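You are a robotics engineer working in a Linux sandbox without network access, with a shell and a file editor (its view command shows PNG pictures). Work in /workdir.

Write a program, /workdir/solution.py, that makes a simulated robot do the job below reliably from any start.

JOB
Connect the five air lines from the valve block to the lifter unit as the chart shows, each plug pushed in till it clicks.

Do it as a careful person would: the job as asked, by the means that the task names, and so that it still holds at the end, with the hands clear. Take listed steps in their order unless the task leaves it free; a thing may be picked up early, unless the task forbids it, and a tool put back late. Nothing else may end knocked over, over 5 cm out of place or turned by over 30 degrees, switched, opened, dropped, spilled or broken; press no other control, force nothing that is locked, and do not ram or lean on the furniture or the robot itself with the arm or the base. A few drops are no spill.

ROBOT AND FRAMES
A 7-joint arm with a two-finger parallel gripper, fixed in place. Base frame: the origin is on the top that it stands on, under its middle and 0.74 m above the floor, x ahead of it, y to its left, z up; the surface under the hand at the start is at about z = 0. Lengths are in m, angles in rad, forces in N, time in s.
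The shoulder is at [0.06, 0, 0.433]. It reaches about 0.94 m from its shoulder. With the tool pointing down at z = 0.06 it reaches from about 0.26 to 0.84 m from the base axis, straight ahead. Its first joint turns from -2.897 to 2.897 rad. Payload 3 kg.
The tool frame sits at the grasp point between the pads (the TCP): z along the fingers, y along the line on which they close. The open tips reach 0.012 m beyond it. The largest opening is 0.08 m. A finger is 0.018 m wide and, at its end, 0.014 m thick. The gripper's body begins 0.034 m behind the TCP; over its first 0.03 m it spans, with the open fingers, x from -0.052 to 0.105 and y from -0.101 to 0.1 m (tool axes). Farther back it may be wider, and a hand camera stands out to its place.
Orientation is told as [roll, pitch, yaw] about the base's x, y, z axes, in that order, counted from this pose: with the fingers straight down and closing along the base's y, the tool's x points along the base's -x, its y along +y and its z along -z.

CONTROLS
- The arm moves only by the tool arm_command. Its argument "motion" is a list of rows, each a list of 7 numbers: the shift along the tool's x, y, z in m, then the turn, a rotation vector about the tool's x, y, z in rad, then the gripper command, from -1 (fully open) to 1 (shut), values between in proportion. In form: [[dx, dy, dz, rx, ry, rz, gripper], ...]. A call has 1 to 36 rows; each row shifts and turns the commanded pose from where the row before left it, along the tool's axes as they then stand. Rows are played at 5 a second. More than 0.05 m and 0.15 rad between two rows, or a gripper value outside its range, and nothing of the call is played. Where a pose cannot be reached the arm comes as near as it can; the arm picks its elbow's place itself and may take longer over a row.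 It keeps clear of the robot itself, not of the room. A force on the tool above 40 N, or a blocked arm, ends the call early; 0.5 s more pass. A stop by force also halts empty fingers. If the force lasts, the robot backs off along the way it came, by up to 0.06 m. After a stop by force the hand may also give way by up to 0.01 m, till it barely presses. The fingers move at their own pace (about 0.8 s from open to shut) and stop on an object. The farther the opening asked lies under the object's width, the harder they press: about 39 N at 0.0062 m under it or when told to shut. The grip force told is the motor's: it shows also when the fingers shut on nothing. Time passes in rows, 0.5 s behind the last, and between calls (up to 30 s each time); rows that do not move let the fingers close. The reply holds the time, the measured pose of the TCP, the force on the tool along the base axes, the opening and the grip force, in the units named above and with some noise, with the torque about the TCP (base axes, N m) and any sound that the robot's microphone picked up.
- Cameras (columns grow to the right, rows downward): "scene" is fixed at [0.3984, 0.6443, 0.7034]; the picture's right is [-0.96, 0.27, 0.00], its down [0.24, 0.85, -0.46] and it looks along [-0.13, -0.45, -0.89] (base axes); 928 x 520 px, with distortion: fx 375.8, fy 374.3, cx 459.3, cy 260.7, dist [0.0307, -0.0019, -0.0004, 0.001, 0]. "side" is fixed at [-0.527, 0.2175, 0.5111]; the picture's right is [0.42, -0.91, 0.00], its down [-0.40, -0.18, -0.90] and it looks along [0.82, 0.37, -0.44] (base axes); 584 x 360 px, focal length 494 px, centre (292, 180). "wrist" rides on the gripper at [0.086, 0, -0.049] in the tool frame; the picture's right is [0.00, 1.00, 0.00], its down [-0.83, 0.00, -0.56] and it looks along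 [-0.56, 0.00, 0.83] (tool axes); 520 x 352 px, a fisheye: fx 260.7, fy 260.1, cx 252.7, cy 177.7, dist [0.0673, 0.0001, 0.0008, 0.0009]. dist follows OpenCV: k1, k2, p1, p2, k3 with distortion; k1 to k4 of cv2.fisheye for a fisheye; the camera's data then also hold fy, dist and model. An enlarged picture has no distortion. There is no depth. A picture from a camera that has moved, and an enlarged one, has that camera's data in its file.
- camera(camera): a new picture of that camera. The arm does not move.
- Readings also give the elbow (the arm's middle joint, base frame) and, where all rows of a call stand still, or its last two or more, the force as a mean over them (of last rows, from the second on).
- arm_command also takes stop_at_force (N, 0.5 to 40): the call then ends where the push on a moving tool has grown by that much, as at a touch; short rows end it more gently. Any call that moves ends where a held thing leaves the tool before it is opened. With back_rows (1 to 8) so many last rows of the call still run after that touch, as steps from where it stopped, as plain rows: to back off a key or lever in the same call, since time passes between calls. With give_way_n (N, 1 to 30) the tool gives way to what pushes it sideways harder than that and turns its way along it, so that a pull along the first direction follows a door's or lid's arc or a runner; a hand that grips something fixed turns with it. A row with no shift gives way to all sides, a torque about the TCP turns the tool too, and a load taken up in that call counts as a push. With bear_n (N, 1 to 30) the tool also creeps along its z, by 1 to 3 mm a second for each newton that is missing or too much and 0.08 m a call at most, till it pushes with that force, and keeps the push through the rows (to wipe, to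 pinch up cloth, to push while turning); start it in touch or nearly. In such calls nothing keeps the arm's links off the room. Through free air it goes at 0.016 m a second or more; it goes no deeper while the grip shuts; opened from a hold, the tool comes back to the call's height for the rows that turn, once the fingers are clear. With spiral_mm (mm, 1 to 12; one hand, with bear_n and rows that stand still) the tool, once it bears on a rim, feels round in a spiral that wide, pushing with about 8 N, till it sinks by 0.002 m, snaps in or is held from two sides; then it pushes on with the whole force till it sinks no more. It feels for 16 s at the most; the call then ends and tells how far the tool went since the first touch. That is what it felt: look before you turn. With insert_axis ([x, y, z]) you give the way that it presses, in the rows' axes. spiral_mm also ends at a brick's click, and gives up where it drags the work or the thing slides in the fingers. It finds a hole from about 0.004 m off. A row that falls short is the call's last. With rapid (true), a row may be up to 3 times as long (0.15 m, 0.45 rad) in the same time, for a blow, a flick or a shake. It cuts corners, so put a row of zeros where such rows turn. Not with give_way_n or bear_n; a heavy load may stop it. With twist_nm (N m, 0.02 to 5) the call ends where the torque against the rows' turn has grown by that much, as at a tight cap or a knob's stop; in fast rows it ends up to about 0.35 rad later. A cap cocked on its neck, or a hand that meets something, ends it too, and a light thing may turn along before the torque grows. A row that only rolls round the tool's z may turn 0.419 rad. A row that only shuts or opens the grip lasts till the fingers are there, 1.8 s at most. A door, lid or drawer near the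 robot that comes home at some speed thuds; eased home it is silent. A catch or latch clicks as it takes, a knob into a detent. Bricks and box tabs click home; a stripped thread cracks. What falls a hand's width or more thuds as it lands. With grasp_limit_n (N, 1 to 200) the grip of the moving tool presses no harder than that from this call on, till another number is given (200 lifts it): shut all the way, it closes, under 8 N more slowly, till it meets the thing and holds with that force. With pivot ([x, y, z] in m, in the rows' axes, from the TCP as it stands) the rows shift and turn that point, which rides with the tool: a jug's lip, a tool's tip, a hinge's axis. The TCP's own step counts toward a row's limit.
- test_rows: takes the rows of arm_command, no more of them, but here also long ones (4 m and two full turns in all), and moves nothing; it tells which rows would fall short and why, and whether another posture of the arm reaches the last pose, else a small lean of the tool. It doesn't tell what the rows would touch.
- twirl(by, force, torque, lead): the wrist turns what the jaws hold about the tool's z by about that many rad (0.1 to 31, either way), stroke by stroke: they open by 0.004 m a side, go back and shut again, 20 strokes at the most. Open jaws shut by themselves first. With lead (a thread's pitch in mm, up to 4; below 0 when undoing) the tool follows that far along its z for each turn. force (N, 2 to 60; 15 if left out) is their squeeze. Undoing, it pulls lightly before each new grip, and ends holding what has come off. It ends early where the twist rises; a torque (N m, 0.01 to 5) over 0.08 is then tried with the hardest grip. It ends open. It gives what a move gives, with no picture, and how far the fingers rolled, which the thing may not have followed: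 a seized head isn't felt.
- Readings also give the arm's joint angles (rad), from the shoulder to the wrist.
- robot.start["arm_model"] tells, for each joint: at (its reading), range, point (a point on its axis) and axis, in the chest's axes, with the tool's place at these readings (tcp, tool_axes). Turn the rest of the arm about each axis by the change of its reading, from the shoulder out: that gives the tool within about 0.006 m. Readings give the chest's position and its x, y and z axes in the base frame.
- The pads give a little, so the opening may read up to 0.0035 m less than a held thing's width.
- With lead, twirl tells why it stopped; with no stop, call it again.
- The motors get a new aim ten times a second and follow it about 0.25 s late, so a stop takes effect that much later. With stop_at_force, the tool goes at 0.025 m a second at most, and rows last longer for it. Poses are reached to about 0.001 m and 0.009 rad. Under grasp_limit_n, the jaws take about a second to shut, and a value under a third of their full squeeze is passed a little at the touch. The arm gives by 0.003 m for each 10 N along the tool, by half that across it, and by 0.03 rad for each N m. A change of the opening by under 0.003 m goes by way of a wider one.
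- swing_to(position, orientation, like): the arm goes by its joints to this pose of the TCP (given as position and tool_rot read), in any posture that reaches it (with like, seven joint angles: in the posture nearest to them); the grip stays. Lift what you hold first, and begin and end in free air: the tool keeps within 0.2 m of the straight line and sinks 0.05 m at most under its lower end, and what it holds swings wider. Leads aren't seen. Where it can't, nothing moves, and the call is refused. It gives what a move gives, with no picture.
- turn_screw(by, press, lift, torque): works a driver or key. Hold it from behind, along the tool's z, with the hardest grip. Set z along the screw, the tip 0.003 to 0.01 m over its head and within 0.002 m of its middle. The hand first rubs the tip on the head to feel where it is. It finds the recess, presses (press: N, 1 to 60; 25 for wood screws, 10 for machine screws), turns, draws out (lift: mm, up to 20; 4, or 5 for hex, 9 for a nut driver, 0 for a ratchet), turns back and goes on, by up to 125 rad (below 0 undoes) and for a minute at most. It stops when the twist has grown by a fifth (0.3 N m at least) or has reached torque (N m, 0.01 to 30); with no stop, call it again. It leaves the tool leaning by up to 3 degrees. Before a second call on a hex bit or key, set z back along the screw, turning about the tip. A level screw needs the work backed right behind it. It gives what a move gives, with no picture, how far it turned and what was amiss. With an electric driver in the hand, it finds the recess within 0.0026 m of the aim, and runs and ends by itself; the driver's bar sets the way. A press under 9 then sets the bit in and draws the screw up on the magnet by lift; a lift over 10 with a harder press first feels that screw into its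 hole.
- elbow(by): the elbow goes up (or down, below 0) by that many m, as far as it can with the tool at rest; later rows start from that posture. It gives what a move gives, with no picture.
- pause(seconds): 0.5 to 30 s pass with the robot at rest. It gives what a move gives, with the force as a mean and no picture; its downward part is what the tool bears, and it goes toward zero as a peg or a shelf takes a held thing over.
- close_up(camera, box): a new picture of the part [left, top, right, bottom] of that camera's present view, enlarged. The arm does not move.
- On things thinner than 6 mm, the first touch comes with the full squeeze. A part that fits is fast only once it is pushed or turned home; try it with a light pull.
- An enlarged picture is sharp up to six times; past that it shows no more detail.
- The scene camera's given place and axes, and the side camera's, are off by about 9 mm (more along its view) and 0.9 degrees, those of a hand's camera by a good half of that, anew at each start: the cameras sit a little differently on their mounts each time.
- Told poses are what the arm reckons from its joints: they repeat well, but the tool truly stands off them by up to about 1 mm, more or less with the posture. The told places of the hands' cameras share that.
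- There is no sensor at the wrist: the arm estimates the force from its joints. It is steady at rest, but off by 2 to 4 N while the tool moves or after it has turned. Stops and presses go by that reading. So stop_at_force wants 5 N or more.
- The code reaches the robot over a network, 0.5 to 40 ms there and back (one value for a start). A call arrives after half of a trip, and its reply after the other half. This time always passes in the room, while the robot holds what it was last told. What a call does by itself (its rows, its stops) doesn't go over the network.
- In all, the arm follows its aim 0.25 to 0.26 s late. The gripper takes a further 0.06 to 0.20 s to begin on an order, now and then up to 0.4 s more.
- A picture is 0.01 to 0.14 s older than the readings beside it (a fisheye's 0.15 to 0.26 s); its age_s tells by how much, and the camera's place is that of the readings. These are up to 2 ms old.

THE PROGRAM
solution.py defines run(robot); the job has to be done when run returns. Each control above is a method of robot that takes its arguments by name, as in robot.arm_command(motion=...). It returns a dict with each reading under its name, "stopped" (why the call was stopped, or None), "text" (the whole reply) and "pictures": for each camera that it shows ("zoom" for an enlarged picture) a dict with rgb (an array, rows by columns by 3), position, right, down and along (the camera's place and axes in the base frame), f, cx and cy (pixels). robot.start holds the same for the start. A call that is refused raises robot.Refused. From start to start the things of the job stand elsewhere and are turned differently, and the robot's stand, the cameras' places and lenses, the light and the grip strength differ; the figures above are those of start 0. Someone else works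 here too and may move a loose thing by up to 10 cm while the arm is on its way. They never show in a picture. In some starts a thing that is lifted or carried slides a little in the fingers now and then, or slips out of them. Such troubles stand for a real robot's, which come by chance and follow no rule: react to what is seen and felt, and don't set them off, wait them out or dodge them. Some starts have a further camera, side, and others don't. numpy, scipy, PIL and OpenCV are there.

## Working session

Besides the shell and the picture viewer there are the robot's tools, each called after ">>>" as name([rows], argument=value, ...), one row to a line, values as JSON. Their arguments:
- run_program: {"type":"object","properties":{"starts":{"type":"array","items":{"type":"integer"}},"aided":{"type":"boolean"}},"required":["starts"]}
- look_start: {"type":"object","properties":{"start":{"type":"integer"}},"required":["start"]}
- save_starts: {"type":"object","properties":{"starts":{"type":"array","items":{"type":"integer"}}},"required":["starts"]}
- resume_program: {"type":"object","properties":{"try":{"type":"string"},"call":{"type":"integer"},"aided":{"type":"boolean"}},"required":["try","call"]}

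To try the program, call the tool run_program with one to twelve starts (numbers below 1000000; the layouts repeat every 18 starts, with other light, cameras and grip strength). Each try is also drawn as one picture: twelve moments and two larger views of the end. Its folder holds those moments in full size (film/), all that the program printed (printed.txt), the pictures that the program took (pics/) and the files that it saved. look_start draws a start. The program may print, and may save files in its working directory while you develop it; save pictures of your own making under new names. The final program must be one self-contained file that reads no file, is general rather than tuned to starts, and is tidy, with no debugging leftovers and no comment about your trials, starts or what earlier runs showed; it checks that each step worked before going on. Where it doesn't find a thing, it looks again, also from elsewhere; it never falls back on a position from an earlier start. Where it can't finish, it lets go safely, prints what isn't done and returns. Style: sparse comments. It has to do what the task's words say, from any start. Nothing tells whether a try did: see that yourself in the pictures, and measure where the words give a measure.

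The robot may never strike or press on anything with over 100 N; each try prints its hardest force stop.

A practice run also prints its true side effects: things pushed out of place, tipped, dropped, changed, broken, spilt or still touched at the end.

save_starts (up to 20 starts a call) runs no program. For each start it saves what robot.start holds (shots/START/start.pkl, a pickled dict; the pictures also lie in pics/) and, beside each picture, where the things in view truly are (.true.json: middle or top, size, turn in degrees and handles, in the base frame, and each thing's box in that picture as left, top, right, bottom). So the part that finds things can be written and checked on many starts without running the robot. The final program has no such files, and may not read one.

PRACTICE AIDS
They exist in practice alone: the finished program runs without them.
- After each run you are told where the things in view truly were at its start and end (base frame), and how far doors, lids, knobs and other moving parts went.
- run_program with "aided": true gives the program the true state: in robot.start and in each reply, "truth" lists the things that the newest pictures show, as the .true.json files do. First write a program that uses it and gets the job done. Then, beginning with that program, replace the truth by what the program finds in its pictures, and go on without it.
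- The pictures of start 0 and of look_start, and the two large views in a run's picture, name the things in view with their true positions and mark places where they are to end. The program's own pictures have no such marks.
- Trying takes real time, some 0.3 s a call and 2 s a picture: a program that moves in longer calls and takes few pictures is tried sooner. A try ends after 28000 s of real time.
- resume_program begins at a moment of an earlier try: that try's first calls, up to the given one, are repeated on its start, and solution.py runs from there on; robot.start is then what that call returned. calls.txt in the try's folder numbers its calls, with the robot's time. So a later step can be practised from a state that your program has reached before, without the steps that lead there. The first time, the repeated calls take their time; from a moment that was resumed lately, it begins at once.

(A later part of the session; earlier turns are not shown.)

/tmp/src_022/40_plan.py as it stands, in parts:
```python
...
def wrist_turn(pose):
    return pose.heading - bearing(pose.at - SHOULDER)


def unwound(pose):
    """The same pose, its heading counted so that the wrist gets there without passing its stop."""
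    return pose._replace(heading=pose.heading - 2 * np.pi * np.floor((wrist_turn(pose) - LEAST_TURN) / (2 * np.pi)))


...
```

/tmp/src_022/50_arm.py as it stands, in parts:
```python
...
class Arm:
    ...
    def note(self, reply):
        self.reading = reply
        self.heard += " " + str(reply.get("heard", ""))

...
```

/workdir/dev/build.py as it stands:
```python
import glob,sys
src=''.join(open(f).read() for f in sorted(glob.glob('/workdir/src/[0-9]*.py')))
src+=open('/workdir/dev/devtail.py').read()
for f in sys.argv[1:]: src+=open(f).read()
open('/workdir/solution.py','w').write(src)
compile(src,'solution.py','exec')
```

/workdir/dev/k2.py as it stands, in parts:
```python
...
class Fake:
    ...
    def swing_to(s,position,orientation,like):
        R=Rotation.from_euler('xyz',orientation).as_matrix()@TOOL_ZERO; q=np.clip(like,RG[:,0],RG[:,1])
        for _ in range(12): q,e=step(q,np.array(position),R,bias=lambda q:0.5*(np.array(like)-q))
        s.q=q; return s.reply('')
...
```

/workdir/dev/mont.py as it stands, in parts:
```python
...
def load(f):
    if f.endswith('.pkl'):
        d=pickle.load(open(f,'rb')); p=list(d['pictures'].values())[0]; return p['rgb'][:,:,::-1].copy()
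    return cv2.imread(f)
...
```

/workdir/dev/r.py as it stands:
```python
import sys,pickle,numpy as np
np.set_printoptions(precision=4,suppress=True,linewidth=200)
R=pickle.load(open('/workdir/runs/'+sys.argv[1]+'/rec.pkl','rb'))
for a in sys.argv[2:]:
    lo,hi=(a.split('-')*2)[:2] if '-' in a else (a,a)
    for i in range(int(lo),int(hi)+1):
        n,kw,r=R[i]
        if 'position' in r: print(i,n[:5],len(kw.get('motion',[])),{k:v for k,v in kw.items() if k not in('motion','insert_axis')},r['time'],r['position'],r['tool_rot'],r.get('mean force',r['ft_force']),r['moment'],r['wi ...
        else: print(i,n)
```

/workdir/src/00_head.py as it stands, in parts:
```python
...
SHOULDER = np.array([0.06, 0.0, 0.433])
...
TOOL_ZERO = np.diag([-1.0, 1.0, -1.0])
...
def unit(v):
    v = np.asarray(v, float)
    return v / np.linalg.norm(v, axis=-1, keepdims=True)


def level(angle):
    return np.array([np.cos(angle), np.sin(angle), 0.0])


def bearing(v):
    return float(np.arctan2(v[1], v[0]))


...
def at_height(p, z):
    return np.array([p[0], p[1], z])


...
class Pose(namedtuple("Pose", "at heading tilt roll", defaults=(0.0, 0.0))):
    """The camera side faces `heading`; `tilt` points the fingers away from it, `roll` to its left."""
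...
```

```bash
cd /workdir && python dev/final.py && cat src/00_head.py src/70_job.py && cat dev/devtail.py
```

```text
once: ['run']
1585 lines; long: []
"""Connect the five air lines from the valve block to the lifter unit as the chart shows.

The hand camera finds the ports, their labels, the chart and the plugs. Each line is lifted clear of the others by one
plug, which goes into the right-hand block; its other plug then goes into the left-hand one.
"""
from collections import Counter, namedtuple
from contextlib import contextmanager, suppress
from functools import cache, partial
from itertools import combinations, islice, permutations, product

import cv2
import numpy as np
from scipy.optimize import least_squares, linear_sum_assignment
from scipy.spatial.transform import Rotation

UP = np.array([0.0, 0.0, 1.0])
COLOURS = ("red", "blue", "yellow", "black", "green")
NUMBERS, LETTERS = "12345", "ABCDE"

# A plug, measured from the rear face of its coloured body.
PLUG_RADIUS, BODY_LENGTH, COLLAR_END, PLUG_LENGTH = 0.0075, 0.024, 0.030, 0.042
STEM_LENGTH = PLUG_LENGTH - COLLAR_END
TUBE_RADIUS, TUBE_LENGTH, TRACE_STEP = 0.002, 0.395, 0.005
NECK = 0.082  # so much tube is stiff enough to carry the plug

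# The blocks and their ports.
PORT_PITCH, PORT_HEIGHT = 0.04, 0.042
HOLE_RADIUS, RING_RADIUS, BRASS_RADIUS = 0.004, 0.007, 0.009
BLOCK_HALF, BLOCK_TOP, VALVE_SETBACK, VALVE_TOP = 0.1, 0.068, 0.026, 0.12

# The robot; its stand and its hand are boxes, given by two corners.
SHOULDER = np.array([0.06, 0.0, 0.433])
STAND = np.array([[-0.2, -0.14, 0.06], [0.16, 0.23, 0.1]])
MAST_BEARING = np.radians(125)
TOOL_ZERO = np.diag([-1.0, 1.0, -1.0])
HAND = np.array([[[-0.009, -0.027, -0.034], [0.009, 0.027, 0.012]],
                 [[-0.024, -0.103, -0.1], [0.024, 0.103, -0.034]],
                 [[-0.052, -0.02, -0.085], [0.0, 0.02, -0.05]],
                 [[0.024, -0.02, -0.075], [0.105, 0.02, -0.034]]])
CAMERA, CAMERA_AXIS = np.array([0.086, 0.0, -0.049]), np.array([-0.56, 0.0, 0.83])
FINGER = 0.014
PAD_OUTLINE = np.array([[9, 2, 9.7], [9, 9.4, 9.7], [9, 9.4, -5.7],
                        [9, 8.1, -5.7], [-8.1, 8.1, -5.7], [-8.1, 2, -5.7]]) / 1000  # y counts from the pad's face
LEAST_TURN = np.radians(-30)

# The handling.
TILT, OPENING, GRASP_FROM_REAR = np.radians(12), 0.029, 0.009
ARC_MARGIN = 0.03  # between a loose plug and a connected line
PUSHES = (20, 25, 28)  # N
ON_TABLE, LOW, HIGH, HOISTED = 0.014, 0.085, 0.14, 0.48  # heights of the TCP


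class Failed(Exception):
    """A step did not work."""


class Stuck(Exception):
    """The job cannot go on."""


class Blocked(Failed):
    """A plug cannot be taken where it lies."""


# ---------------------------------------------------------------- geometry

def unit(v):
    v = np.asarray(v, float)
    return v / np.linalg.norm(v, axis=-1, keepdims=True)


def level(angle):
    return np.array([np.cos(angle), np.sin(angle), 0.0])


def bearing(v):
    return float(np.arctan2(v[1], v[0]))


def wrap(angle):
    return (angle + np.pi) % (2 * np.pi) - np.pi


def at_height(p, z):
    return np.array([p[0], p[1], z])


def gap(a, b):
    return float(np.hypot(a[0] - b[0], a[1] - b[1]))


def flat(points):
    """Places on the table as complex numbers."""
    return np.asarray(points) @ (1, 1j, 0)


def spatial(places):
    return np.stack([np.real(places), np.imag(places), np.full(np.shape(places), PLUG_RADIUS)], -1)


def way_of(offsets):
    return np.exp(1j * np.angle(offsets))


def excess(x):
    return np.maximum(x, 0)


def ramp(x, low, high):
    return np.clip((x - low) / (high - low), 0, 1)


def lattice(origin, across, xs, down, ys):
    return origin + np.multiply.outer(ys, down)[:, None] + np.multiply.outer(xs, across)[None]


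def disc(radius):
    return cv2.getStructuringElement(cv2.MORPH_ELLIPSE, (2 * int(round(radius)) + 1,) * 2)


def lookup(image, xy):
    """Bilinear values of an image at an array of (column, row) places."""
    xy = np.asarray(xy, np.float32)
    grid = np.ascontiguousarray(xy.reshape(-1, xy.shape[-2], 2))
    out = cv2.remap(image, grid, None, cv2.INTER_LINEAR, borderMode=cv2.BORDER_REPLICATE)
    return out.reshape(xy.shape[:-1] + image.shape[2:])


class Frame:
    """Axes on the table for someone facing ports: u to the right, v out of the ports, z up."""

    def __init__(self, origin, heading):
        self.origin, self.heading = at_height(origin, 0.0), float(heading)
        self.out, self.right = level(heading), level(heading + np.pi / 2)
        self.axes = np.column_stack([self.right, self.out, UP])

    def point(self, u, v, z=0.0):
        return self.origin + self.axes @ (u, v, z)

    def local(self, p):
        return (np.asarray(p) - self.origin) @ self.axes

    def port(self, index):
        return self.point((index - 2) * PORT_PITCH, 0.0, PORT_HEIGHT)


class Pose(namedtuple("Pose", "at heading tilt roll", defaults=(0.0, 0.0))):
    """The camera side faces `heading`; `tilt` points the fingers away from it, `roll` to its left."""

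    @property
    def axes(self):
        turn = Rotation.from_euler("ZXY", [self.heading, self.roll, self.tilt]).as_matrix()
        return turn @ np.diag([1.0, -1.0, -1.0])

    def shifted(self, by):
        return self._replace(at=self.at + by)

    def lifted(self, z):
        return self._replace(at=at_height(self.at, z))


# ---------------------------------------------------------------- the job

class Job:
    def __init__(self, robot):
        self.arm = Arm(robot)
        self.bench = self.layout = None
        self.tries, self.setbacks = Counter(), Counter()
        self.missed = []  # places where taking a tube did not work

    def survey(self):
        blocks, names = find_blocks(self.arm, find_lines(self.arm))
        self.bench = Bench(blocks, names, find_chart(self.arm, between(*blocks)))

    def overview(self):
        """Look for the loose plugs, from one place after another until all of them are seen."""
        arm, bench, frame = self.arm, self.bench, self.bench.frame
        layouts = []
        looks = ((0, 0.17, 6, -9, 0.55), (-0.06, 0.09, 6, -16, 0.5), (0.04, 0.13, 20, -12, 0.45))
        for u, v, turn, tilt, least in looks:
            arm.soar(lookout(frame, u, v, 0.34, turn, tilt))
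            table = TableMap([arm.view(box) for box in HALVES], frame.point(0, 0.2), 0.5, 0.0013, bench.blocks)
            if bench.edge is None:
                bench.find_edge(table)
            layouts.append(Layout(bench, table, least))
            for p in layouts[-1].plugs: log("  plug", p.colour, frame.local(p.at)[:2], np.degrees(wrap(p.heading + np.pi - frame.heading)), p.score, len(p.tube))
            if len(layouts[-1].plugs) + len(bench.seated) == len(bench.ports):
                break
            log("MISSING plugs")
        self.layout = max(layouts, key=lambda layout: sum(plug.score for plug in layout.plugs))
        self.layout.choose_order(self.setbacks)
        return self.layout

    def look_down_on(self, point, heading):
        """A fine map round a point, from straight above it."""
        pose = turned_within(Pose(at_height(point, 0.18), heading, np.radians(-15)), 80, 320)
        self.arm.travel(kept_out(pose.shifted(-0.067 * level(pose.heading)), 0.42), opening=OPENING)
        view = self.arm.view_of([point + 0.06 * level(angle) for angle in range(6)])
        return TableMap([view], point, 0.09, 0.0008, self.bench.blocks)

    def take(self, pose, opening, widths):
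        """Lower the open fingers and shut them on something of such a width."""
        arm = self.arm
        if not arm.go(pose.lifted(0.11), pose.shifted(0.022 * UP), step=0.03, opening=opening):
            raise Failed("the hand does not get above it")
        free = arm.force()[2]
        arm.go(*(pose.shifted(z * UP) for z in (0.002, 0.001, 0.0005, 0)), step=0.005, stop_at_force=14)
        height = arm.tool()[0][2]
        if height > pose.at[2] + 0.0055:
            raise Failed("the fingers do not get down beside it")
        if arm.force()[2] > free + 3:
            arm.go(pose.lifted(max(height, pose.at[2]) + 0.0004))
        if not arm.go(arm.pose, opening=0.0, rest=2):
            arm.go(arm.pose.shifted(0.0005 * UP), rest=3)
        log("took", arm.reading["width"], (arm.tool()[0][2] - pose.at[2]) * 1000, arm.force()[2] - free, arm.reading["joint angles"][2])
        if not widths[0] < arm.reading["width"] < widths[1]:
            raise Failed("the fingers did not shut on it")

    def let_go(self):
        """Open a little, then wide once clear of the neighbours: a bent tube can stay wedged between close pads."""
        arm = self.arm
        if arm.opening == 0:
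            arm.go(arm.pose, opening=arm.reading["width"] + 0.009, rest=2)
        if arm.pose.at[2] < LOW:
            arm.go(arm.pose.shifted(0.018 * UP))
        arm.go(arm.pose, arm.pose.lifted(max(arm.pose.at[2], LOW)), step=0.02, opening=0.045)

    def guard(self, plug):
        """A limit on the force, where a plug has to be drawn out from under a connected line."""
        return {"stop_at_force": 10} if self.layout.is_pinned(plug) else {}

    def shift_line(self, focus, most_cost):
        """Move the focus plug's line, or one that crowds it, by the tube; False if no move is worth it."""
        arm, bench = self.arm, self.bench
        clear = (move for move in self.layout.moves(focus, self.missed)
                 if move.cost < most_cost and min(bench.clearance(move.pose), bench.clearance(move.goal)) > 0.004)
        move = next((m for m in islice(clear, 20) if arm.reaches(m.pose.lifted(HIGH), m.pose, m.goal)), None)
        if move is None:
            return False
        log("shift", move.colour, move.cost, bench.frame.local(move.pose.at)[:2], (move.goal.at - move.pose.at) @ bench.frame.axes[:, :2], np.degrees([wrist_turn(move.pose), move.goal.heading - move.pose.heading, move.pose.tilt]).round(), move.lifted)
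        self.missed.append(move.pose.at)
        near = self.look_down_on(move.pose.at, move.pose.heading)
        across, side = np.arange(-0.012, 0.0121, 0.0005), level(move.pose.heading + np.pi / 2)
        profile = near.read(cv2.blur(near.masks[move.colour], (5, 5)), move.pose.at + np.outer(across, side))
        if profile.max() < 0.5:
            raise Failed("its tube has moved")
        pose = move.pose.shifted(across[np.argmax(profile - 15 * abs(across))] * side)
        self.take(pose, 0.012, (0.0008, 0.0055))
        goal = move.goal.shifted(0.004 * UP)
        if move.lifted:
            shake_out = [eased(pose.lifted(0.22), 60)] if self.layout.is_looped(move.colour) else []
            done = arm.go(pose.lifted(0.065), *shake_out, goal.lifted(0.065), goal.lifted(0.035), step=0.015)
            arm.go(arm.pose.lifted(goal.at[2]), step=0.005, stop_at_force=14)
        else:
            done = arm.go(pose.lifted(goal.at[2]), goal, step=0.012, **self.guard(focus))
        if not done:
            raise Failed("its tube is caught")
        self.missed.pop()
        self.let_go()
        return True

    def pick(self, plug, mate, port, patient):
        """Take a plug from behind. While patient, only where nothing else lies under the fingers."""
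        arm, bench = self.arm, self.bench
        easiest = min(plug_grasps(bench, plug, port), key=lambda grasp: grasp[0], default=None)
        if easiest is None:
            raise Blocked("its plug cannot be reached")
        if patient and self.layout.is_pinned(plug):
            raise Blocked("its plug lies under a connected line")
        near = self.look_down_on(plug.at, easiest[1].heading)
        seen = min(near.plugs(plug.colour, 0.45), key=lambda p: gap(p.at, plug.at), default=None)
        if seen is None or gap(seen.at, plug.at) > 0.012:
            if near.area(near.masks[plug.colour], plug.at, plug.heading, (-0.01, 0.01), (-0.005, 0.005)) > 150:
                raise Blocked("its plug cannot be made out")
            raise Failed("its plug has moved")
        neighbours = [other for other in self.layout.plugs if other is not plug]
        things, foreign = near.with_stems(near.lines, neighbours), near.others(plug.colour)
        along, across = np.moveaxis((near.points - seen.point(0)) @ Frame(seen.at, seen.heading).axes[:, 1::-1], -1, 0)
        own = (abs(across) < np.where(along > -0.003, 0.0095, 0.007)) & (abs(along - 0.01) < 0.03)
        things = np.where(own, foreign * (abs(across) < 0.006), things).astype(np.float32)
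        grasps = []
        for cost, pose, opening in plug_grasps(bench, seen, port):
            reach = opening / 2 + FINGER + 0.0015
            clutter = near.area(things, pose.at, pose.heading, (-0.013, 0.011), (-reach, reach))
            if clutter < (12 if patient else 250):
                grasps.append((cost + clutter / 6, pose, opening, clutter))
        grasps.sort(key=lambda grasp: grasp[0])
        grasp = next((g for g in grasps[:12] if arm.reaches(g[1].lifted(0.11), g[1], *way_up(g[1], mate)[:2])), None)
        if grasp is None:
            raise Blocked("another line lies against its plug")
        log("grasp", seen.score, plug_error(seen), "cost", grasp[0], np.degrees([wrist_turn(grasp[1]), grasp[1].roll]).round(), *grasp[2:])
        self.take(grasp[1], grasp[2], (0.0115, 0.0146 if patient else 0.0155))
        if near.crosses_stem(seen):
            log("BACK OUT")
            raised = arm.pose.shifted(0.0015 * UP)
            self.convey([raised, raised.shifted(-0.022 * level(seen.heading))], 0.006, 1)

    def roll_at(self, port, way):
        """How far the hand has to lean sideways at a port to keep clear of the robot itself; None if that won't do."""
        for spare, roll in product((0.012, 0.004), np.radians([0, 4, -4, 7, -7, 10, -10])):
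            home = USUAL_GRIP.pose(port.point(COLLAR_END - spare) - 0.004 * UP, port.heading, roll)
            if self.arm.reaches(*way(port, roll), home):
                return roll
        return None

    def convey(self, poses, step, rest, **guard):
        if not (self.arm.go(*poses, step=step, rest=rest, **guard) and self.arm.holds_plug()):
            raise Failed("it was stopped on its way" if self.arm.holds_plug() else "it slipped out of the fingers")

    def carry(self, mate, port):
        """Bring the held plug before its port, over all other lines; gives the hand's roll there."""
        arm = self.arm
        if self.bench.is_begun(port.colour):
            way = partial(way_across, arm.pose)
        else:
            way = partial(way_down, self.layout.landing(port.colour, ())[0])
            log("landing", self.bench.frame.local(self.layout.landing(port.colour, ())[0]), self.layout.landing(port.colour, ())[1])
            self.convey(way_up(arm.pose, mate), 0.03, 1, **self.guard(mate))
            self.convey(way(port, 0)[:1], 0.02, 5)
            log("top", np.round(arm.reading["joint angles"], 2))
        roll = self.roll_at(port, way)
        if roll is None and arm.pose.at[2] > 0.3:
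            log("UNFOLD")
            arm.unfold(arm.pose)
            roll = self.roll_at(port, way)
        if roll is None:
            raise Failed("its port cannot be reached")
        self.convey(way(port, roll), 0.022, 2)
        return roll

    def second_look(self, port, first):
        """Measure the grip again with the table behind the plug, since a dark block hides its outline."""
        arm, standoff = self.arm, self.arm.pose
        above = standoff.lifted(LOW)
        away = above.shifted(0.075 * port.block.out)._replace(tilt=np.radians(-15))
        if not arm.reaches(above, away, above, standoff):
            return first
        self.convey([above, away], 0.022, 2)
        second = measure_grip(arm.view(HELD_PLUG), port.colour)
        log("SECOND LOOK", first.fit, second.fit, ((first.rear - second.rear) @ USUAL_GRIP.axes.T * 1000).round(1), np.degrees(first.tilt - second.tilt))
        self.convey([above, standoff], 0.022, 2)
        return max(first, second, key=lambda grip: grip.fit)

    def line_up(self, port, roll):
        """From the standoff, bring the held plug's tip just before the port; True if it gets there."""
        arm, block = self.arm, port.block
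        view = arm.view(HELD_PLUG)
        grip = measure_grip(view, port.colour)
        if port.colour == "black" and grip.fit < 0.45:
            grip = self.second_look(port, grip)
        seen = sight_port(view, block, port.index, 0.005)
        log("grip", ((grip.rear - USUAL_GRIP.rear) @ USUAL_GRIP.axes.T * 1000).round(1), np.degrees(grip.tilt - TILT), grip.fit, grip_error(grip, port.colour, arm), "port", seen and ((seen[0] - port.point()) @ block.axes * 1000).round(1), "roll", roll)
        home = grip.pose((seen[0] if seen else port.point()) + COLLAR_END * block.out, port.heading, roll)
        if grip.fit < 0.25 or abs(grip.tilt - TILT) > 0.2 or self.bench.clearance(home) < 0.001:
            raise Failed("it sits badly in the fingers")
        approach = (home.shifted((STEM_LENGTH + s) * block.out) for s in (0.01, 0.004))
        return arm.go(*approach, step=0.012)

    def press(self, port, force):
        """Push the held plug into the port; True if it clicks and withstands a light pull."""
        arm, out = self.arm, port.block.out
        arm.go(arm.pose, rest=2, bear_n=force, spiral_mm=4, insert_axis=(-out @ arm.pose.axes).tolist())
        log("pushed", (port.block.local(arm.pose.at) * 1000).round(1), (arm.force() @ port.block.axes).round(1))
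        if "snap" not in str(arm.reading.get("heard")):
            return False
        seat = arm.pose
        arm.go(seat.shifted(0.002 * out), rest=2)
        given = (arm.tool()[0] - seat.at) @ out
        log("given", given * 1000)
        arm.go(seat.shifted(0.001 * out))
        return given < 0.0016

    def insert(self, port, roll):
        arm = self.arm
        for force in PUSHES:
            if self.line_up(port, roll) and self.press(port, force):
                self.bench.seated.add(port)
                self.let_go()
                return
            log("NO CLICK")
            out = (port.standoff(roll).at - arm.pose.at) @ port.block.out
            arm.go(arm.pose.shifted(out * port.block.out), port.standoff(roll), step=0.006, rest=2)
            if not arm.holds_plug():
                break
        raise Failed("it did not click")

    def put_down(self, colour):
        """Lay a held plug on a free part of the table, and let go."""
        arm, bench, frame = self.arm, self.bench, self.bench.frame
        if arm.holds_plug() and arm.pose.at[2] > 0.025:
            us, vs, swings = np.meshgrid(np.arange(-0.3, 0.31, 0.015), np.arange(0.1, 0.27, 0.015), (0, 0.5, 1))
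            rears = flat(frame.origin) + (us * flat(frame.right) + vs * flat(frame.out)).ravel()
            ways = -np.exp(1j * (frame.heading + swings.ravel()))
            best = np.argmin(sum(self.layout.place_costs(colour, rears, ways)) + 15 * abs(rears - flat(arm.pose.at))
                             + 2000 * bench.stretch(colour, rears - 0.04 * ways, TUBE_LENGTH - 0.04))
            spot = unwound(USUAL_GRIP.pose(spatial(rears[best]) + 0.005 * UP, np.angle(-ways[best])))
            u, v, z = frame.local(arm.pose.at)
            back = arm.pose._replace(at=frame.point(u, max(v, 0.055), z))
            log("put down", frame.local(spot.at))
            arm.go(back, back.lifted(LOW), spot.lifted(LOW), spot.lifted(0.04), step=0.02)
            if arm.holds_plug():
                arm.go(arm.pose.lifted(spot.at[2]), step=0.005, stop_at_force=14)
        self.let_go()

    def inspect(self):
        """Look down on the blocks; how far the plug at each port stands out, or None where there is none."""
        arm, proud = self.arm, {}
        offsets = np.arange(-0.004, 0.016, 0.0005)
        for block in self.bench.blocks:
            arm.travel(lookout(block, 0, -0.04, 0.19, 6, -15), opening=OPENING)
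            view = arm.view_of([block.point(u, v, PORT_HEIGHT) for u in (-0.1, 0.1) for v in (0, 0.07)])
            table = TableMap([view], block.point(0, 0.03), 0.12, 0.0008, height=PORT_HEIGHT)
            for port in (port for port in self.bench.ports if port.block is block):
                places = port.point(COLLAR_END - BODY_LENGTH / 2) + np.outer(offsets, block.out)
                scores = table.plug_scores(port.colour, places, [block.heading + np.pi])[:, 0]
                proud[port] = offsets[scores.argmax()] if scores.max() > 0.25 else None
                log("  seat", port.name, port.colour, offsets[scores.argmax()] * 1000, scores.max())
        return proud

    def reseat(self, port, proud):
        """Push home a plug that hangs in its port."""
        pose = USUAL_GRIP.pose(port.point(COLLAR_END + proud) - 0.002 * UP, port.heading)
        self.arm.travel(pose.lifted(HIGH))
        self.take(pose._replace(roll=self.roll_at(port, lambda *_: ()) or 0.0), 0.025, (0.0115, 0.0155))
        if any(self.press(port, force) for force in PUSHES):
            self.bench.seated.add(port)
        self.let_go()

    def check_ports(self):
        """Bring the record of seated plugs up to date."""
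        bench, proud = self.bench, self.inspect()
        self.arm.heard = ""
        bench.seated = {port for port in bench.seated if proud[port] is not None and proud[port] < 0.004}
        for port in bench.ports:
            if port not in bench.seated and proud[port] is not None and self.setbacks[port] < 2:
                log("RESEAT", port.name, proud[port])
                self.setbacks[port] += 1
                with self.attempt(port.colour):
                    self.reseat(port, proud[port])

    @contextmanager
    def attempt(self, colour):
        try:
            yield
        except (Failed, self.arm.robot.Refused) as why:
            log("FAILED", colour, why)
            self.setbacks[colour] += 1
            self.put_down(colour)

    def advance(self, colour):
        """Connect one more plug of a line, or else shift what is in the way."""
        port = self.bench.open_ports(colour)[-1]
        tries = self.tries[port]
        self.tries[port] += 1
        ends = self.layout.ends(colour)[::-1 if tries % 3 == 2 else 1]
        log("connect", colour, port.name)
        for patient, (plug, mate) in product((True, False), zip(ends, ends[::-1])):
            try:
                self.pick(plug, mate, port, patient)
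            except Blocked as why:
                log("BLOCKED", why)
                if patient and tries % 4 < 3 and self.shift_line(plug, 3 * tries - 1):
                    return
            else:
                self.insert(port, self.carry(mate, port))
                return
        if not self.shift_line(ends[0], 30):
            raise Failed("neither its plug nor its tube can be reached")

    def connect_all(self):
        bench = self.bench
        for _ in range(45):
            if len(bench.seated) == len(bench.ports) or "pop" in self.arm.heard:
                self.check_ports()
                if len(bench.seated) == len(bench.ports):
                    return
            layout = self.overview()
            log("===== order", *layout.order)
            if layout.plugs:
                with self.attempt(layout.order[0]):
                    self.advance(layout.order[0])
            else:
                before = len(bench.seated)
                self.check_ports()
                if len(bench.seated) == before:
                    raise Stuck("the remaining plugs are not in sight")
        raise Stuck("too many steps have gone wrong")

    def withdraw(self):
        self.let_go()
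        if self.bench:
            self.arm.travel(lookout(self.bench.frame, 0, 0.15, 0.25, 17, 0))


def run(robot):
    job = Job(robot)
    try:
        job.survey()
        job.connect_all()
    except (Failed, Stuck, robot.Refused) as why:
        print(f"Stopped: {why}.")
    with suppress(Failed, Stuck, robot.Refused):
        job.withdraw()
    undone = [colour for colour in COLOURS if job.bench is None or job.bench.open_ports(colour)]
    print(f"Not connected: {', '.join(undone)}." if undone else "All five air lines are connected.")


import pickle, time, traceback
np.set_printoptions(precision=3, suppress=True, linewidth=200)
_LOG = []
_T = {"sim": 0.0, "calls": 0, "t0": time.time(), "rec": []}
def log(*a):
    with open("log.txt", "a") as f:
        print(f"[{_T['calls']} {_T['sim']:.0f}s]", *[f"{x:.4g}" if isinstance(x, (float, np.floating)) else x for x in a], file=f)
def truth_near(name, at):
    T = [t for r in _T["rec"][-1:] for t in r[2].get("truth") or [] if t["name"] == name]
    return min(T, key=lambda t: np.linalg.norm(np.array(t["centre"]) - at)) if T else None
def plug_error(p):
    t = truth_near(p.colour + " plug", p.at)
    return "" if not t else f"err {(Frame(p.at, p.heading).local(np.array(t['centre']) - 0.009 * level(p.heading)) * 1000).round(1)} {np.degrees(wrap(2 * (np.radians(t['yaw'] + 90) - p.heading)) / 2):.1f} {t['tilt']}"
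def grip_error(g, colour, arm):
    at, ax = arm.tool(); t = truth_near(colour + " plug", at)
    return "" if not t else f"err {(USUAL_GRIP.axes @ (g.rear + 0.021 * g.axes[0] - (t['centre'] - at) @ ax) * 1000).round(1)} {np.degrees(np.arccos(-(ax @ g.axes[0])[2])) - t['tilt']:.1f}"
class Spy:
    def __init__(self, robot):
        self.robot = robot; self.start = robot.start; self.Refused = robot.Refused
        self.keep("start", {}, robot.start)
    def keep(self, name, kw, r):
        d = {k: v for k, v in r.items() if k != "pictures"}
        d["pictures"] = {c: {k: v for k, v in p.items() if k != "rgb"} for c, p in r.get("pictures", {}).items()}
        _T["rec"].append((name, kw, d))
    def __getattr__(self, name):
        def call(**kw):
            _T["calls"] += 1
            try:
                r = getattr(self.robot, name)(**kw)
            except self.Refused as e:
                log("REFUSED", name, e); _T["rec"].append((name, kw, {})); raise
            _T["sim"] = r.get("time", _T["sim"])
            self.keep(name, kw, r)
            if name not in ("camera", "close_up", "test_rows"):
                extra = [l for l in r["text"].split("\n") if l.split(":")[0] not in ("time", "position", "tool_rot", "ft_force", "mean force", "moment", "width", "grip_force", "joint angles", "elbow", "chest position", "chest axes") and not l.startswith(("joints allow", "stops so far", "hardest press"))]
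                if extra: log("   >", " | ".join(x.split("; the commanded")[0][:150] for x in extra))
            return r
        return call
def spied(inner):
    def wrapped(robot):
        try:
            inner(Spy(robot))
        except Exception:
            log(traceback.format_exc()); raise
        finally:
            pickle.dump(_T["rec"], open("rec.pkl", "wb"))
            log("real s", time.time() - _T["t0"])
    return wrapped
if "run" in globals(): run = spied(run)
```

```bash
cd /workdir && ls runs | tail -20; for r in runs/026* runs/027* runs/028*; do echo == $r; cat $r/printed.txt | head -20; done; ls shots | wc -l
```

```text
024_start3606
024_start3609
024_start3614
024_start3615
024_start40
025_start5401
025_start5402
025_start5404
025_start5405
025_start5407
025_start5408
025_start5410
025_start5411
025_start5412
025_start5413
025_start5416
025_start5417
028_start4
028_start5404
028_start7294
== runs/026*
== runs/027*
== runs/028_start4
start [ 0.5  1.   1.7  2.4 -1.1  1.2 -3.4] [-0.16  0.4   0.3 ]
elbow [ 0.4  0.6  1.7  2.5 -0.8  0.9 -3.6] [-0.16  0.4   0.3 ]
[1, 1, 1, 1, 1, 1]
True
out [ 0.6  0.8  1.7  2.1 -0.9  1.3 -3.6] [-0.19  0.46  0.4 ]
swung [0.9 0.  0.4 2.1 0.3 1.  1.5] [0.2  0.53 0.4 ]
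== runs/028_start5404
start [ 0.9 -0.9  1.1  2.7  0.8  1.2  1.3] [-0.09  0.32  0.35]
elbow [ 0.9 -0.9  1.1  2.7  0.8  1.2  1.3] [-0.09  0.32  0.35]
[1, 1, 0, 0, 1, 0]
True
out [ 0.3 -1.1  1.4  2.1  1.   1.5  1.3] [-0.16  0.47  0.4 ]
swung [ 0.3 -1.1  1.4  2.1  1.   1.5  1.3] [-0.16  0.47  0.4 ]
== runs/028_start7294
start [ 0.2 -0.9  1.8  2.   1.   1.1  1.5] [-0.26  0.5   0.3 ]
elbow [ 0.2 -0.9  1.8  2.   1.   1.1  1.5] [-0.26  0.5   0.3 ]
[0, 0, 0, 1, 1, 1]
True
out [ 0.2 -0.9  1.6  1.9  0.9  1.4  1.6] [-0.26  0.5   0.4 ]
swung [ 0.2 -0.9  1.6  1.9  0.9  1.4  1.6] [-0.26  0.5   0.4 ]
64cat: 'runs/026*/printed.txt': No such file or directory
cat: 'runs/027*/printed.txt': No such file or directory
```

```bash
cd /workdir && for r in runs/028*; do echo == $r; ls $r; cat $r/log.txt | cut -c1-400; done; python dev/r.py 025_start5404 1-26 | cut -c1-300 | head -60; python - <<'E'
import pickle,numpy as np
np.set_printoptions(precision=3,suppress=True)
M=pickle.load(open('shots/0/start.pkl','rb'))['arm_model']
for k,v in M.items(): print(k,np.array(v))
E
```

```text
== runs/028_start4
calls.txt
film
film.png
pics
printed.txt
solution.py
== runs/028_start5404
calls.txt
film
film.png
pics
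printed.txt
solution.py
== runs/028_start7294
calls.txt
film
film.png
pics
printed.txt
solution.py
1 arm_c 2 {} 2.2 [-0.088, 0.3239, 0.4003] [0.002, 0.0, 0.0] [0.5, -1.3, 1.3] [0.07, -0.03, -0.13] 0.08  
2 swing_to
3 arm_c 11 {} 4.4 [-0.0438, 0.3511, 0.3962] [-0.003, 0.031, -0.068] [-1.2, -2.1, 0.1] [0.11, -0.16, -0.29] 0.0305  
4 close_up
5 close_up
6 arm_c 9 {} 5.5 [-0.0429, 0.352, 0.3951] [-0.003, 0.031, -0.068] [-1.2, -2.0, 0.2] [-0.02, -0.22, -0.19] 0.0305  
7 close_up
8 close_up
9 close_up
10 arm_c 10 {} 7.2 [-0.0429, 0.352, 0.3951] [-0.003, 0.031, -0.068] [-1.0, -2.0, 0.2] [-0.03, -0.2, -0.16] 0.0305  
11 close_up
12 close_up
13 close_up
14 arm_c 10 {} 8.9 [-0.0429, 0.352, 0.3951] [-0.003, 0.031, -0.068] [-1.0, -2.1, 0.1] [-0.03, -0.24, -0.16] 0.0305  
15 close_up
16 close_up
17 close_up
18 arm_c 10 {} 10.6 [-0.0429, 0.352, 0.3951] [-0.003, 0.031, -0.068] [-1.1, -1.9, 0.0] [-0.01, -0.24, -0.11] 0.0305  
19 close_up
20 close_up
21 close_up
22 arm_c 22 {} 12.3 [-0.0429, 0.352, 0.3951] [-0.003, 0.031, -0.068] [-1.0, -1.9, 0.3] [0.04, -0.28, -0.15] 0.0305  
23 close_up
24 close_up
25 close_up
26 arm_c 2 {} 14.4 [-0.0429, 0.352, 0.3951] [-0.003, 0.031, -0.068] [-0.7, -1.88, 0.33] [-0.01, -0.2, -0.17] 0.0455  
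at [ 1.274 -0.394  0.26   2.631  0.128  0.897  1.434]
range [[-2.862  2.862]
 [-1.728  1.728]
 [-2.862  2.862]
 [ 0.105  3.037]
 [-2.862  2.862]
 [-0.576  3.124]
 [-3.648  2.077]]
point [[ 0.06   0.     0.   ]
 [ 0.06   0.     0.   ]
 [ 0.025 -0.116  0.292]
 [ 0.026 -0.039  0.322]
 [ 0.063  0.31   0.146]
 [ 0.063  0.31   0.146]
 [ 0.074  0.397  0.039]]
axis [[ 0.     0.     1.   ]
 [-0.956  0.292  0.   ]
 [-0.112 -0.367  0.923]
 [-0.994  0.055 -0.099]
 [ 0.105  0.773 -0.625]
 [-0.991  0.135  0.001]
 [-0.001 -0.001 -1.   ]]
slides [False False False False False False False]
tcp [ 0.074  0.397 -0.061]
tool_axes [[-1.    -0.001  0.001]
 [-0.001  1.    -0.001]
 [-0.001 -0.001 -1.   ]]cat: runs/028_start4/log.txt: No such file or directory
cat: runs/028_start5404/log.txt: No such file or directory
cat: runs/028_start7294/log.txt: No such file or directory
```

```bash
cd /workdir && grep -n "def unwound" -B25 -A45 src/40_plan.py
```

```text
1-# ---------------------------------------------------------------- planning
2-
3-def wrist_turn(pose):
4-    return pose.heading - bearing(pose.at - SHOULDER)
5-
6-
7:def unwound(pose):
8-    """The same pose, its heading counted so that the wrist gets there without passing its stop."""
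9-    return pose._replace(heading=pose.heading - 2 * np.pi * np.floor((wrist_turn(pose) - LEAST_TURN) / (2 * np.pi)))
10-
11-
12-def spare_reach(pose):
13-    along = pose.axes[:, 2]
14-    flange = pose.at - 0.207 * along - SHOULDER
15-    return 0.719 - np.linalg.norm(flange - 0.088 * unit(flange - along * (flange @ along)))
16-
17-
18-def within_reach(pose):
19-    while spare_reach(pose) < 0.012:
20-        pose = pose.shifted(-0.005 * level(bearing(pose.at - SHOULDER)))
21-    return pose
22-
23-
24-def kept_out(pose, distance):
25-    return pose.shifted(excess(distance - gap(pose.at, SHOULDER)) * level(bearing(pose.at - SHOULDER)))
26-
27-
28-def turned_within(pose, least, most):
29-    turn = wrist_turn(pose)
30-    return pose._replace(heading=pose.heading + np.clip(turn, *np.radians([least, most])) - turn)
31-
32-
33-def eased(pose, least_turn):
34-    """The pose, turned and shifted till neither the wrist nor the shoulder is cramped in it."""
35-    return within_reach(turned_within(kept_out(pose, min(0.56, 0.1 + 1.55 * pose.at[2])), least_turn, 360))
36-
37-
38-def strain(pose):
39-    """What it costs the arm to take a pose: 0 if easy, over 10 if hardly possible."""
40-    turn = wrist_turn(pose)
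41-    elbow_bearing = bearing(pose.at - SHOULDER) + excess(1.2 - turn)
42-    limits = ((1.0 - turn) / 0.25, (turn - 6.8) / 0.15, (elbow_bearing + 0.2 - MAST_BEARING) / 0.07,
43-              (0.012 - spare_reach(pose)) / 0.004, (0.3 - gap(pose.at, SHOULDER)) / 0.012)
44-    return np.sum(excess(np.array(limits)) ** 2)
45-
46-
47-def on_table(pose, opening):
48-    """The pose lowered until the finger tips graze the table."""
49-    return pose.lifted(0.0127 * np.cos(pose.tilt) + 0.009 * abs(np.sin(pose.tilt))
50-                       + (FINGER + opening / 2) * abs(np.sin(pose.roll)))
51-
52-
```

```bash
cd /workdir && ls shots/7294/pics shots/5404/pics 2>&1; python - <<'E'
import cv2,numpy as np,glob
ims=[]
for s in (7294,5404):
    for f in sorted(glob.glob(f'/workdir/runs/028_start{s}/film/*'))[:1]+sorted(glob.glob(f'/workdir/runs/028_start{s}/pics/*scene*png'))[:1]:
        print(f); im=cv2.imread(f); ims.append(cv2.resize(im,(800,int(800*im.shape[0]/im.shape[1]))))
h=max(i.shape[0] for i in ims)
ims=[np.pad(i,((0,h-i.shape[0]),(0,0),(0,0))) for i in ims]
cv2.imwrite('v/m.png',np.vstack([np.hstack(ims[i:i+2]) for i in range(0,len(ims),2)]))
E
```

```text
ls: cannot access 'shots/5404/pics': No such file or directory
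shots/7294/pics:
000_scene.json
000_scene.png
000_scene.true.json
000_side.json
000_side.png
000_side.true.json
000_wrist.json
000_wrist.png
000_wrist.true.json
/workdir/runs/028_start7294/film/00_0s.png
/workdir/runs/028_start7294/pics/000_scene.png
/workdir/runs/028_start5404/film/00_0s.png
/workdir/runs/028_start5404/pics/000_scene.png
```

View /workdir/v/m.png

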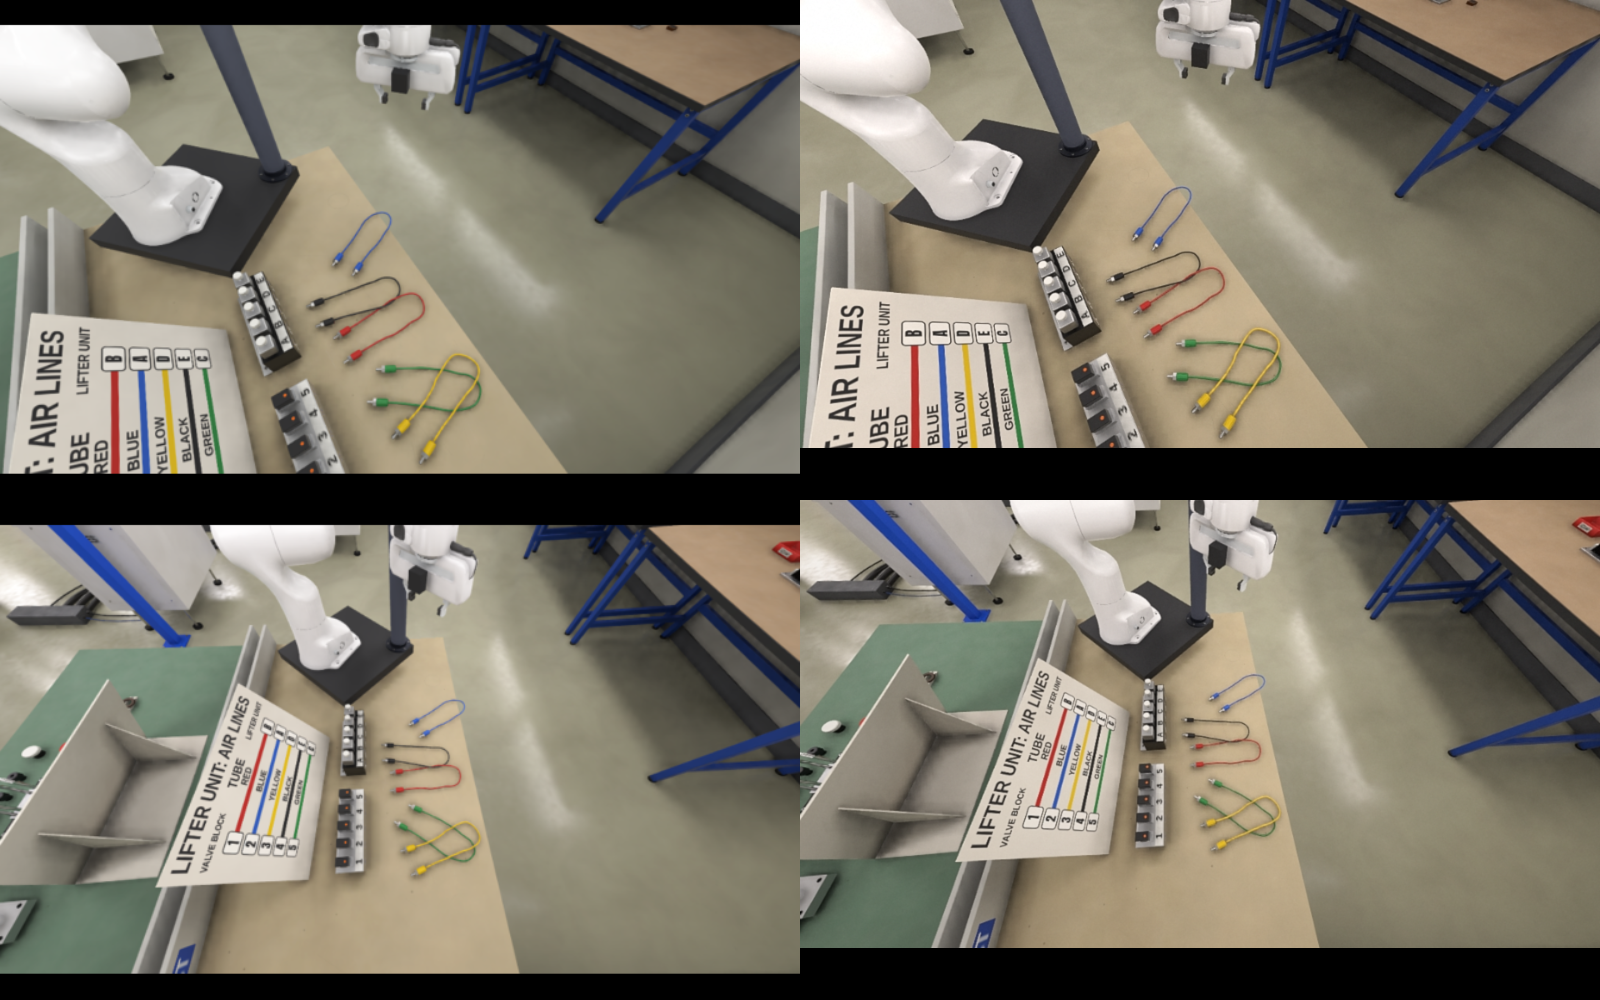

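```bash
cd /workdir && cat > dev/x8.py <<'E'


def posed(robot, joints):
    model = robot.start["arm_model"]
    at, axes = np.array(model["tcp"]), np.array(model["tool_axes"]).T
    for angle, zero, point, axis in reversed(list(zip(joints, model["at"], model["point"], model["axis"]))):
        turn = Rotation.from_rotvec((angle - zero) * unit(axis)).as_matrix()
        at, axes = point + turn @ (at - point), turn @ axes
    return at + robot.start["chest position"], axes


def run(robot):
    arm = Arm(robot)
    q = lambda s: print(s, np.round(arm.reading["joint angles"], 1), np.round(arm.reading["position"], 2), arm.reading["stopped"] if "stopped" in arm.reading else "")
    way = np.radians(75)
    pose = unwound(Pose(at_height(SHOULDER + 0.55 * level(way), 0.4), way + np.radians(80), np.radians(-15)))
    easy = np.array([bearing(pose.at - SHOULDER), 0.3, 0.0, 2.0, 0.0, 0.7, min(np.pi - wrist_turn(pose), 2.0)])
    q("start")
    said = set()
    def swing(at, axes, like):
        turn = Rotation.from_matrix(axes @ TOOL_ZERO).as_euler("xyz")
        try:
            arm.note(robot.swing_to(position=at.tolist(), orientation=turn.tolist(), like=list(map(float, like))))
            return True
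        except robot.Refused as e:
            if str(e)[:60] not in said: print("  refused", str(e)[:330])
            said.add(str(e)[:60])
            return False
    for n in range(8):
        if swing(pose.at, pose.axes, easy):
            q("FREE")
            break
        for joint, goal in ((3, 1.0), (1, 0), (2, 0), (0, easy[0])):
            j = np.array(arm.reading["joint angles"])
            d = np.clip(goal - j[joint], -0.4, 0.4)
            j[joint] += d
            at, axes = posed(robot, j)
            if abs(d) > 0.1 and at[2] > 0.3:
                if swing(at, axes, j): q(f"{n} j{joint + 1}")
E
python dev/build.py dev/x8.py; python - <<'E'
import pickle
s=pickle.load(open('/workdir/shots/7294/start.pkl','rb')); print([k for k in s])
E
```

```text
['stopped', 'text', 'time', 'position', 'tool_rot', 'ft_force', 'moment', 'width', 'grip_force', 'joint angles', 'elbow', 'chest position', 'chest axes', 'pictures', 'arm_model']
```

>>> run_program(starts=[5404,7294], aided=true)

```text
start 5404: the program ran to its end; ended at 16 s after 18 calls; force stops 0; side effects: none; picture: runs/029_start5404/film.png
truly, at the start (base frame, m): red air line middle [0.124, 0.569, 0.005]; red plug middle [0.232, 0.511, 0.007], turned -132.0 degrees; red plug middle [0.188, 0.471, 0.007], turned -131.0 degrees; blue air line middle [-0.096, 0.449, 0.003]; blue plug middle [0.024, 0.451, 0.008], turned -104.0 degrees; blue plug middle [0.01, 0.393, 0.008], turned -104.0 degrees; yellow air line middle [0.243, 0.72, 0.006]; yellow plug middle [0.358, 0.696, 0.007], turned -114.0 degrees; yellow plug middle [0.335, 0.641, 0.007], turned -123.0 degrees; black air line middle [0.086, 0.498, 0.004]; black plug middle [0.176, 0.426, 0.007], turned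 -144.0 degrees; black plug middle [0.136, 0.386, 0.008], turned -142.0 degrees; green air line middle [0.246, 0.7, 0.003]; green plug middle [0.301, 0.587, 0.008], turned -167.0 degrees; green plug middle [0.237, 0.586, 0.008], turned -163.0 degrees
truly, at the end (base frame, m): red air line middle [0.124, 0.569, 0.005]; red plug middle [0.232, 0.511, 0.007], turned -132.0 degrees; red plug middle [0.188, 0.471, 0.007], turned -131.0 degrees; blue air line middle [-0.096, 0.449, 0.003]; blue plug middle [0.024, 0.451, 0.008], turned -104.0 degrees; blue plug middle [0.01, 0.393, 0.008], turned -104.0 degrees; yellow air line middle [0.243, 0.72, 0.006]; yellow plug middle [0.358, 0.696, 0.007], turned -114.0 degrees; yellow plug middle [0.335, 0.641, 0.007], turned -123.0 degrees; black air line middle [0.086, 0.498, 0.004]; black plug middle [0.176, 0.426, 0.007], turned -144.0 degrees; black plug middle [0.136, 0.386, 0.008], turned -142.0 degrees; green air line middle [0.246, 0.7, 0.003]; green plug middle [0.301, 0.587, 0.008], turned -167.0 degrees; green plug middle [0.237, 0.586, 0.008], turned -163.0 degrees
start [ 0.9 -0.9  1.1  2.7  0.8  1.2  1.3] [-0.09  0.32  0.35] None
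  refused it found no way there; nothing moved
0 j4 [ 1.  -0.9  1.   2.3  0.8  1.1  1.4] [-0.24  0.38  0.49] None
0 j1 [ 1.3 -0.9  1.   2.3  0.8  1.1  1.4] [-0.35  0.26  0.49] None
1 j4 [ 1.3 -0.9  1.   1.9  0.8  1.1  1.4] [-0.48  0.19  0.66] None
1 j2 [ 1.3 -0.5  1.   1.9  0.8  1.1  1.4] [-0.46  0.27  0.62] None
2 j4 [ 1.3 -0.5  1.   1.5  0.8  1.1  1.4] [-0.51  0.2   0.82] None
3 j4 [ 1.3 -0.5  1.   1.1  0.8  1.1  1.4] [-0.5   0.08  1.  ] None
3 j3 [ 1.3 -0.5  0.6  1.1  0.8  1.1  1.4] [-0.34  0.23  1.09] None
FREE [1.  0.  0.2 2.1 0.3 1.  1.5] [0.2  0.53 0.4 ] None

start 7294: the program ran to its end; ended at 20 s after 16 calls; force stops 0; side effects: none; picture: runs/029_start7294/film.png
truly, at the start (base frame, m): red air line middle [0.124, 0.569, 0.005]; red plug middle [0.232, 0.511, 0.007], turned -132.0 degrees; red plug middle [0.188, 0.471, 0.007], turned -131.0 degrees; blue air line middle [-0.096, 0.449, 0.003]; blue plug middle [0.024, 0.451, 0.008], turned -104.0 degrees; blue plug middle [0.01, 0.393, 0.008], turned -104.0 degrees; yellow air line middle [0.243, 0.72, 0.006]; yellow plug middle [0.358, 0.696, 0.007], turned -114.0 degrees; yellow plug middle [0.335, 0.641, 0.007], turned -123.0 degrees; black air line middle [0.086, 0.498, 0.004]; black plug middle [0.176, 0.426, 0.007], turned -144.0 degrees; black plug middle [0.136, 0.386, 0.008], turned -142.0 degrees; green air line middle [0.246, 0.7, 0.003]; green plug middle [0.301, 0.587, 0.008], turned -167.0 degrees; green plug middle [0.237, 0.586, 0.008], turned -163.0 degrees
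truly, at the end (base frame, m): red air line middle [0.124, 0.569, 0.005]; red plug middle [0.232, 0.511, 0.007], turned -132.0 degrees; red plug middle [0.188, 0.471, 0.007], turned -131.0 degrees; blue air line middle [-0.096, 0.449, 0.003]; blue plug middle [0.024, 0.451, 0.008], turned -104.0 degrees; blue plug middle [0.01, 0.393, 0.008], turned -104.0 degrees; yellow air line middle [0.243, 0.72, 0.006]; yellow plug middle [0.358, 0.696, 0.007], turned -114.0 degrees; yellow plug middle [0.335, 0.641, 0.007], turned -123.0 degrees; black air line middle [0.086, 0.498, 0.004]; black plug middle [0.176, 0.426, 0.007], turned -144.0 degrees; black plug middle [0.136, 0.386, 0.008], turned -142.0 degrees; green air line middle [0.246, 0.7, 0.003]; green plug middle [0.301, 0.587, 0.008], turned -167.0 degrees; green plug middle [0.237, 0.586, 0.008], turned -163.0 degrees
start [ 0.2 -0.9  1.8  2.   1.   1.1  1.5] [-0.26  0.5   0.3 ] None
  refused it found no way there; nothing moved
0 j4 [ 0.2 -0.8  1.8  1.6  0.9  1.1  1.5] [-0.43  0.52  0.43] None
0 j1 [ 0.6 -0.8  1.8  1.6  0.9  1.1  1.6] [-0.59  0.29  0.43] None
1 j4 [ 0.6 -0.8  1.8  1.2  0.9  1.1  1.6] [-0.71  0.17  0.58] None
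1 j2 [ 0.6 -0.4  1.8  1.2  0.9  1.1  1.6] [-0.62  0.23  0.79] None
1 j3 [ 0.6 -0.4  1.4  1.2  0.9  1.1  1.6] [-0.47  0.39  0.89] None
1 j1 [ 1.  -0.4  1.4  1.2  0.9  1.1  1.6] [-0.58  0.15  0.89] None
2 j4 [ 1.  -0.4  1.4  1.   0.9  1.1  1.6] [-0.56  0.09  0.97] None
2 j2 [ 1.  -0.   1.4  1.   0.9  1.1  1.6] [-0.43  0.28  1.04] None
2 j3 [ 0.8 -0.   1.2  1.   0.9  1.1  1.6] [-0.28  0.44  1.05] None
2 j1 [ 1.1 -0.   1.3  1.   0.9  1.1  1.6] [-0.43  0.28  1.05] None
FREE [1.1 0.  0.2 2.1 0.3 1.  1.5] [0.2  0.53 0.4 ] None
```

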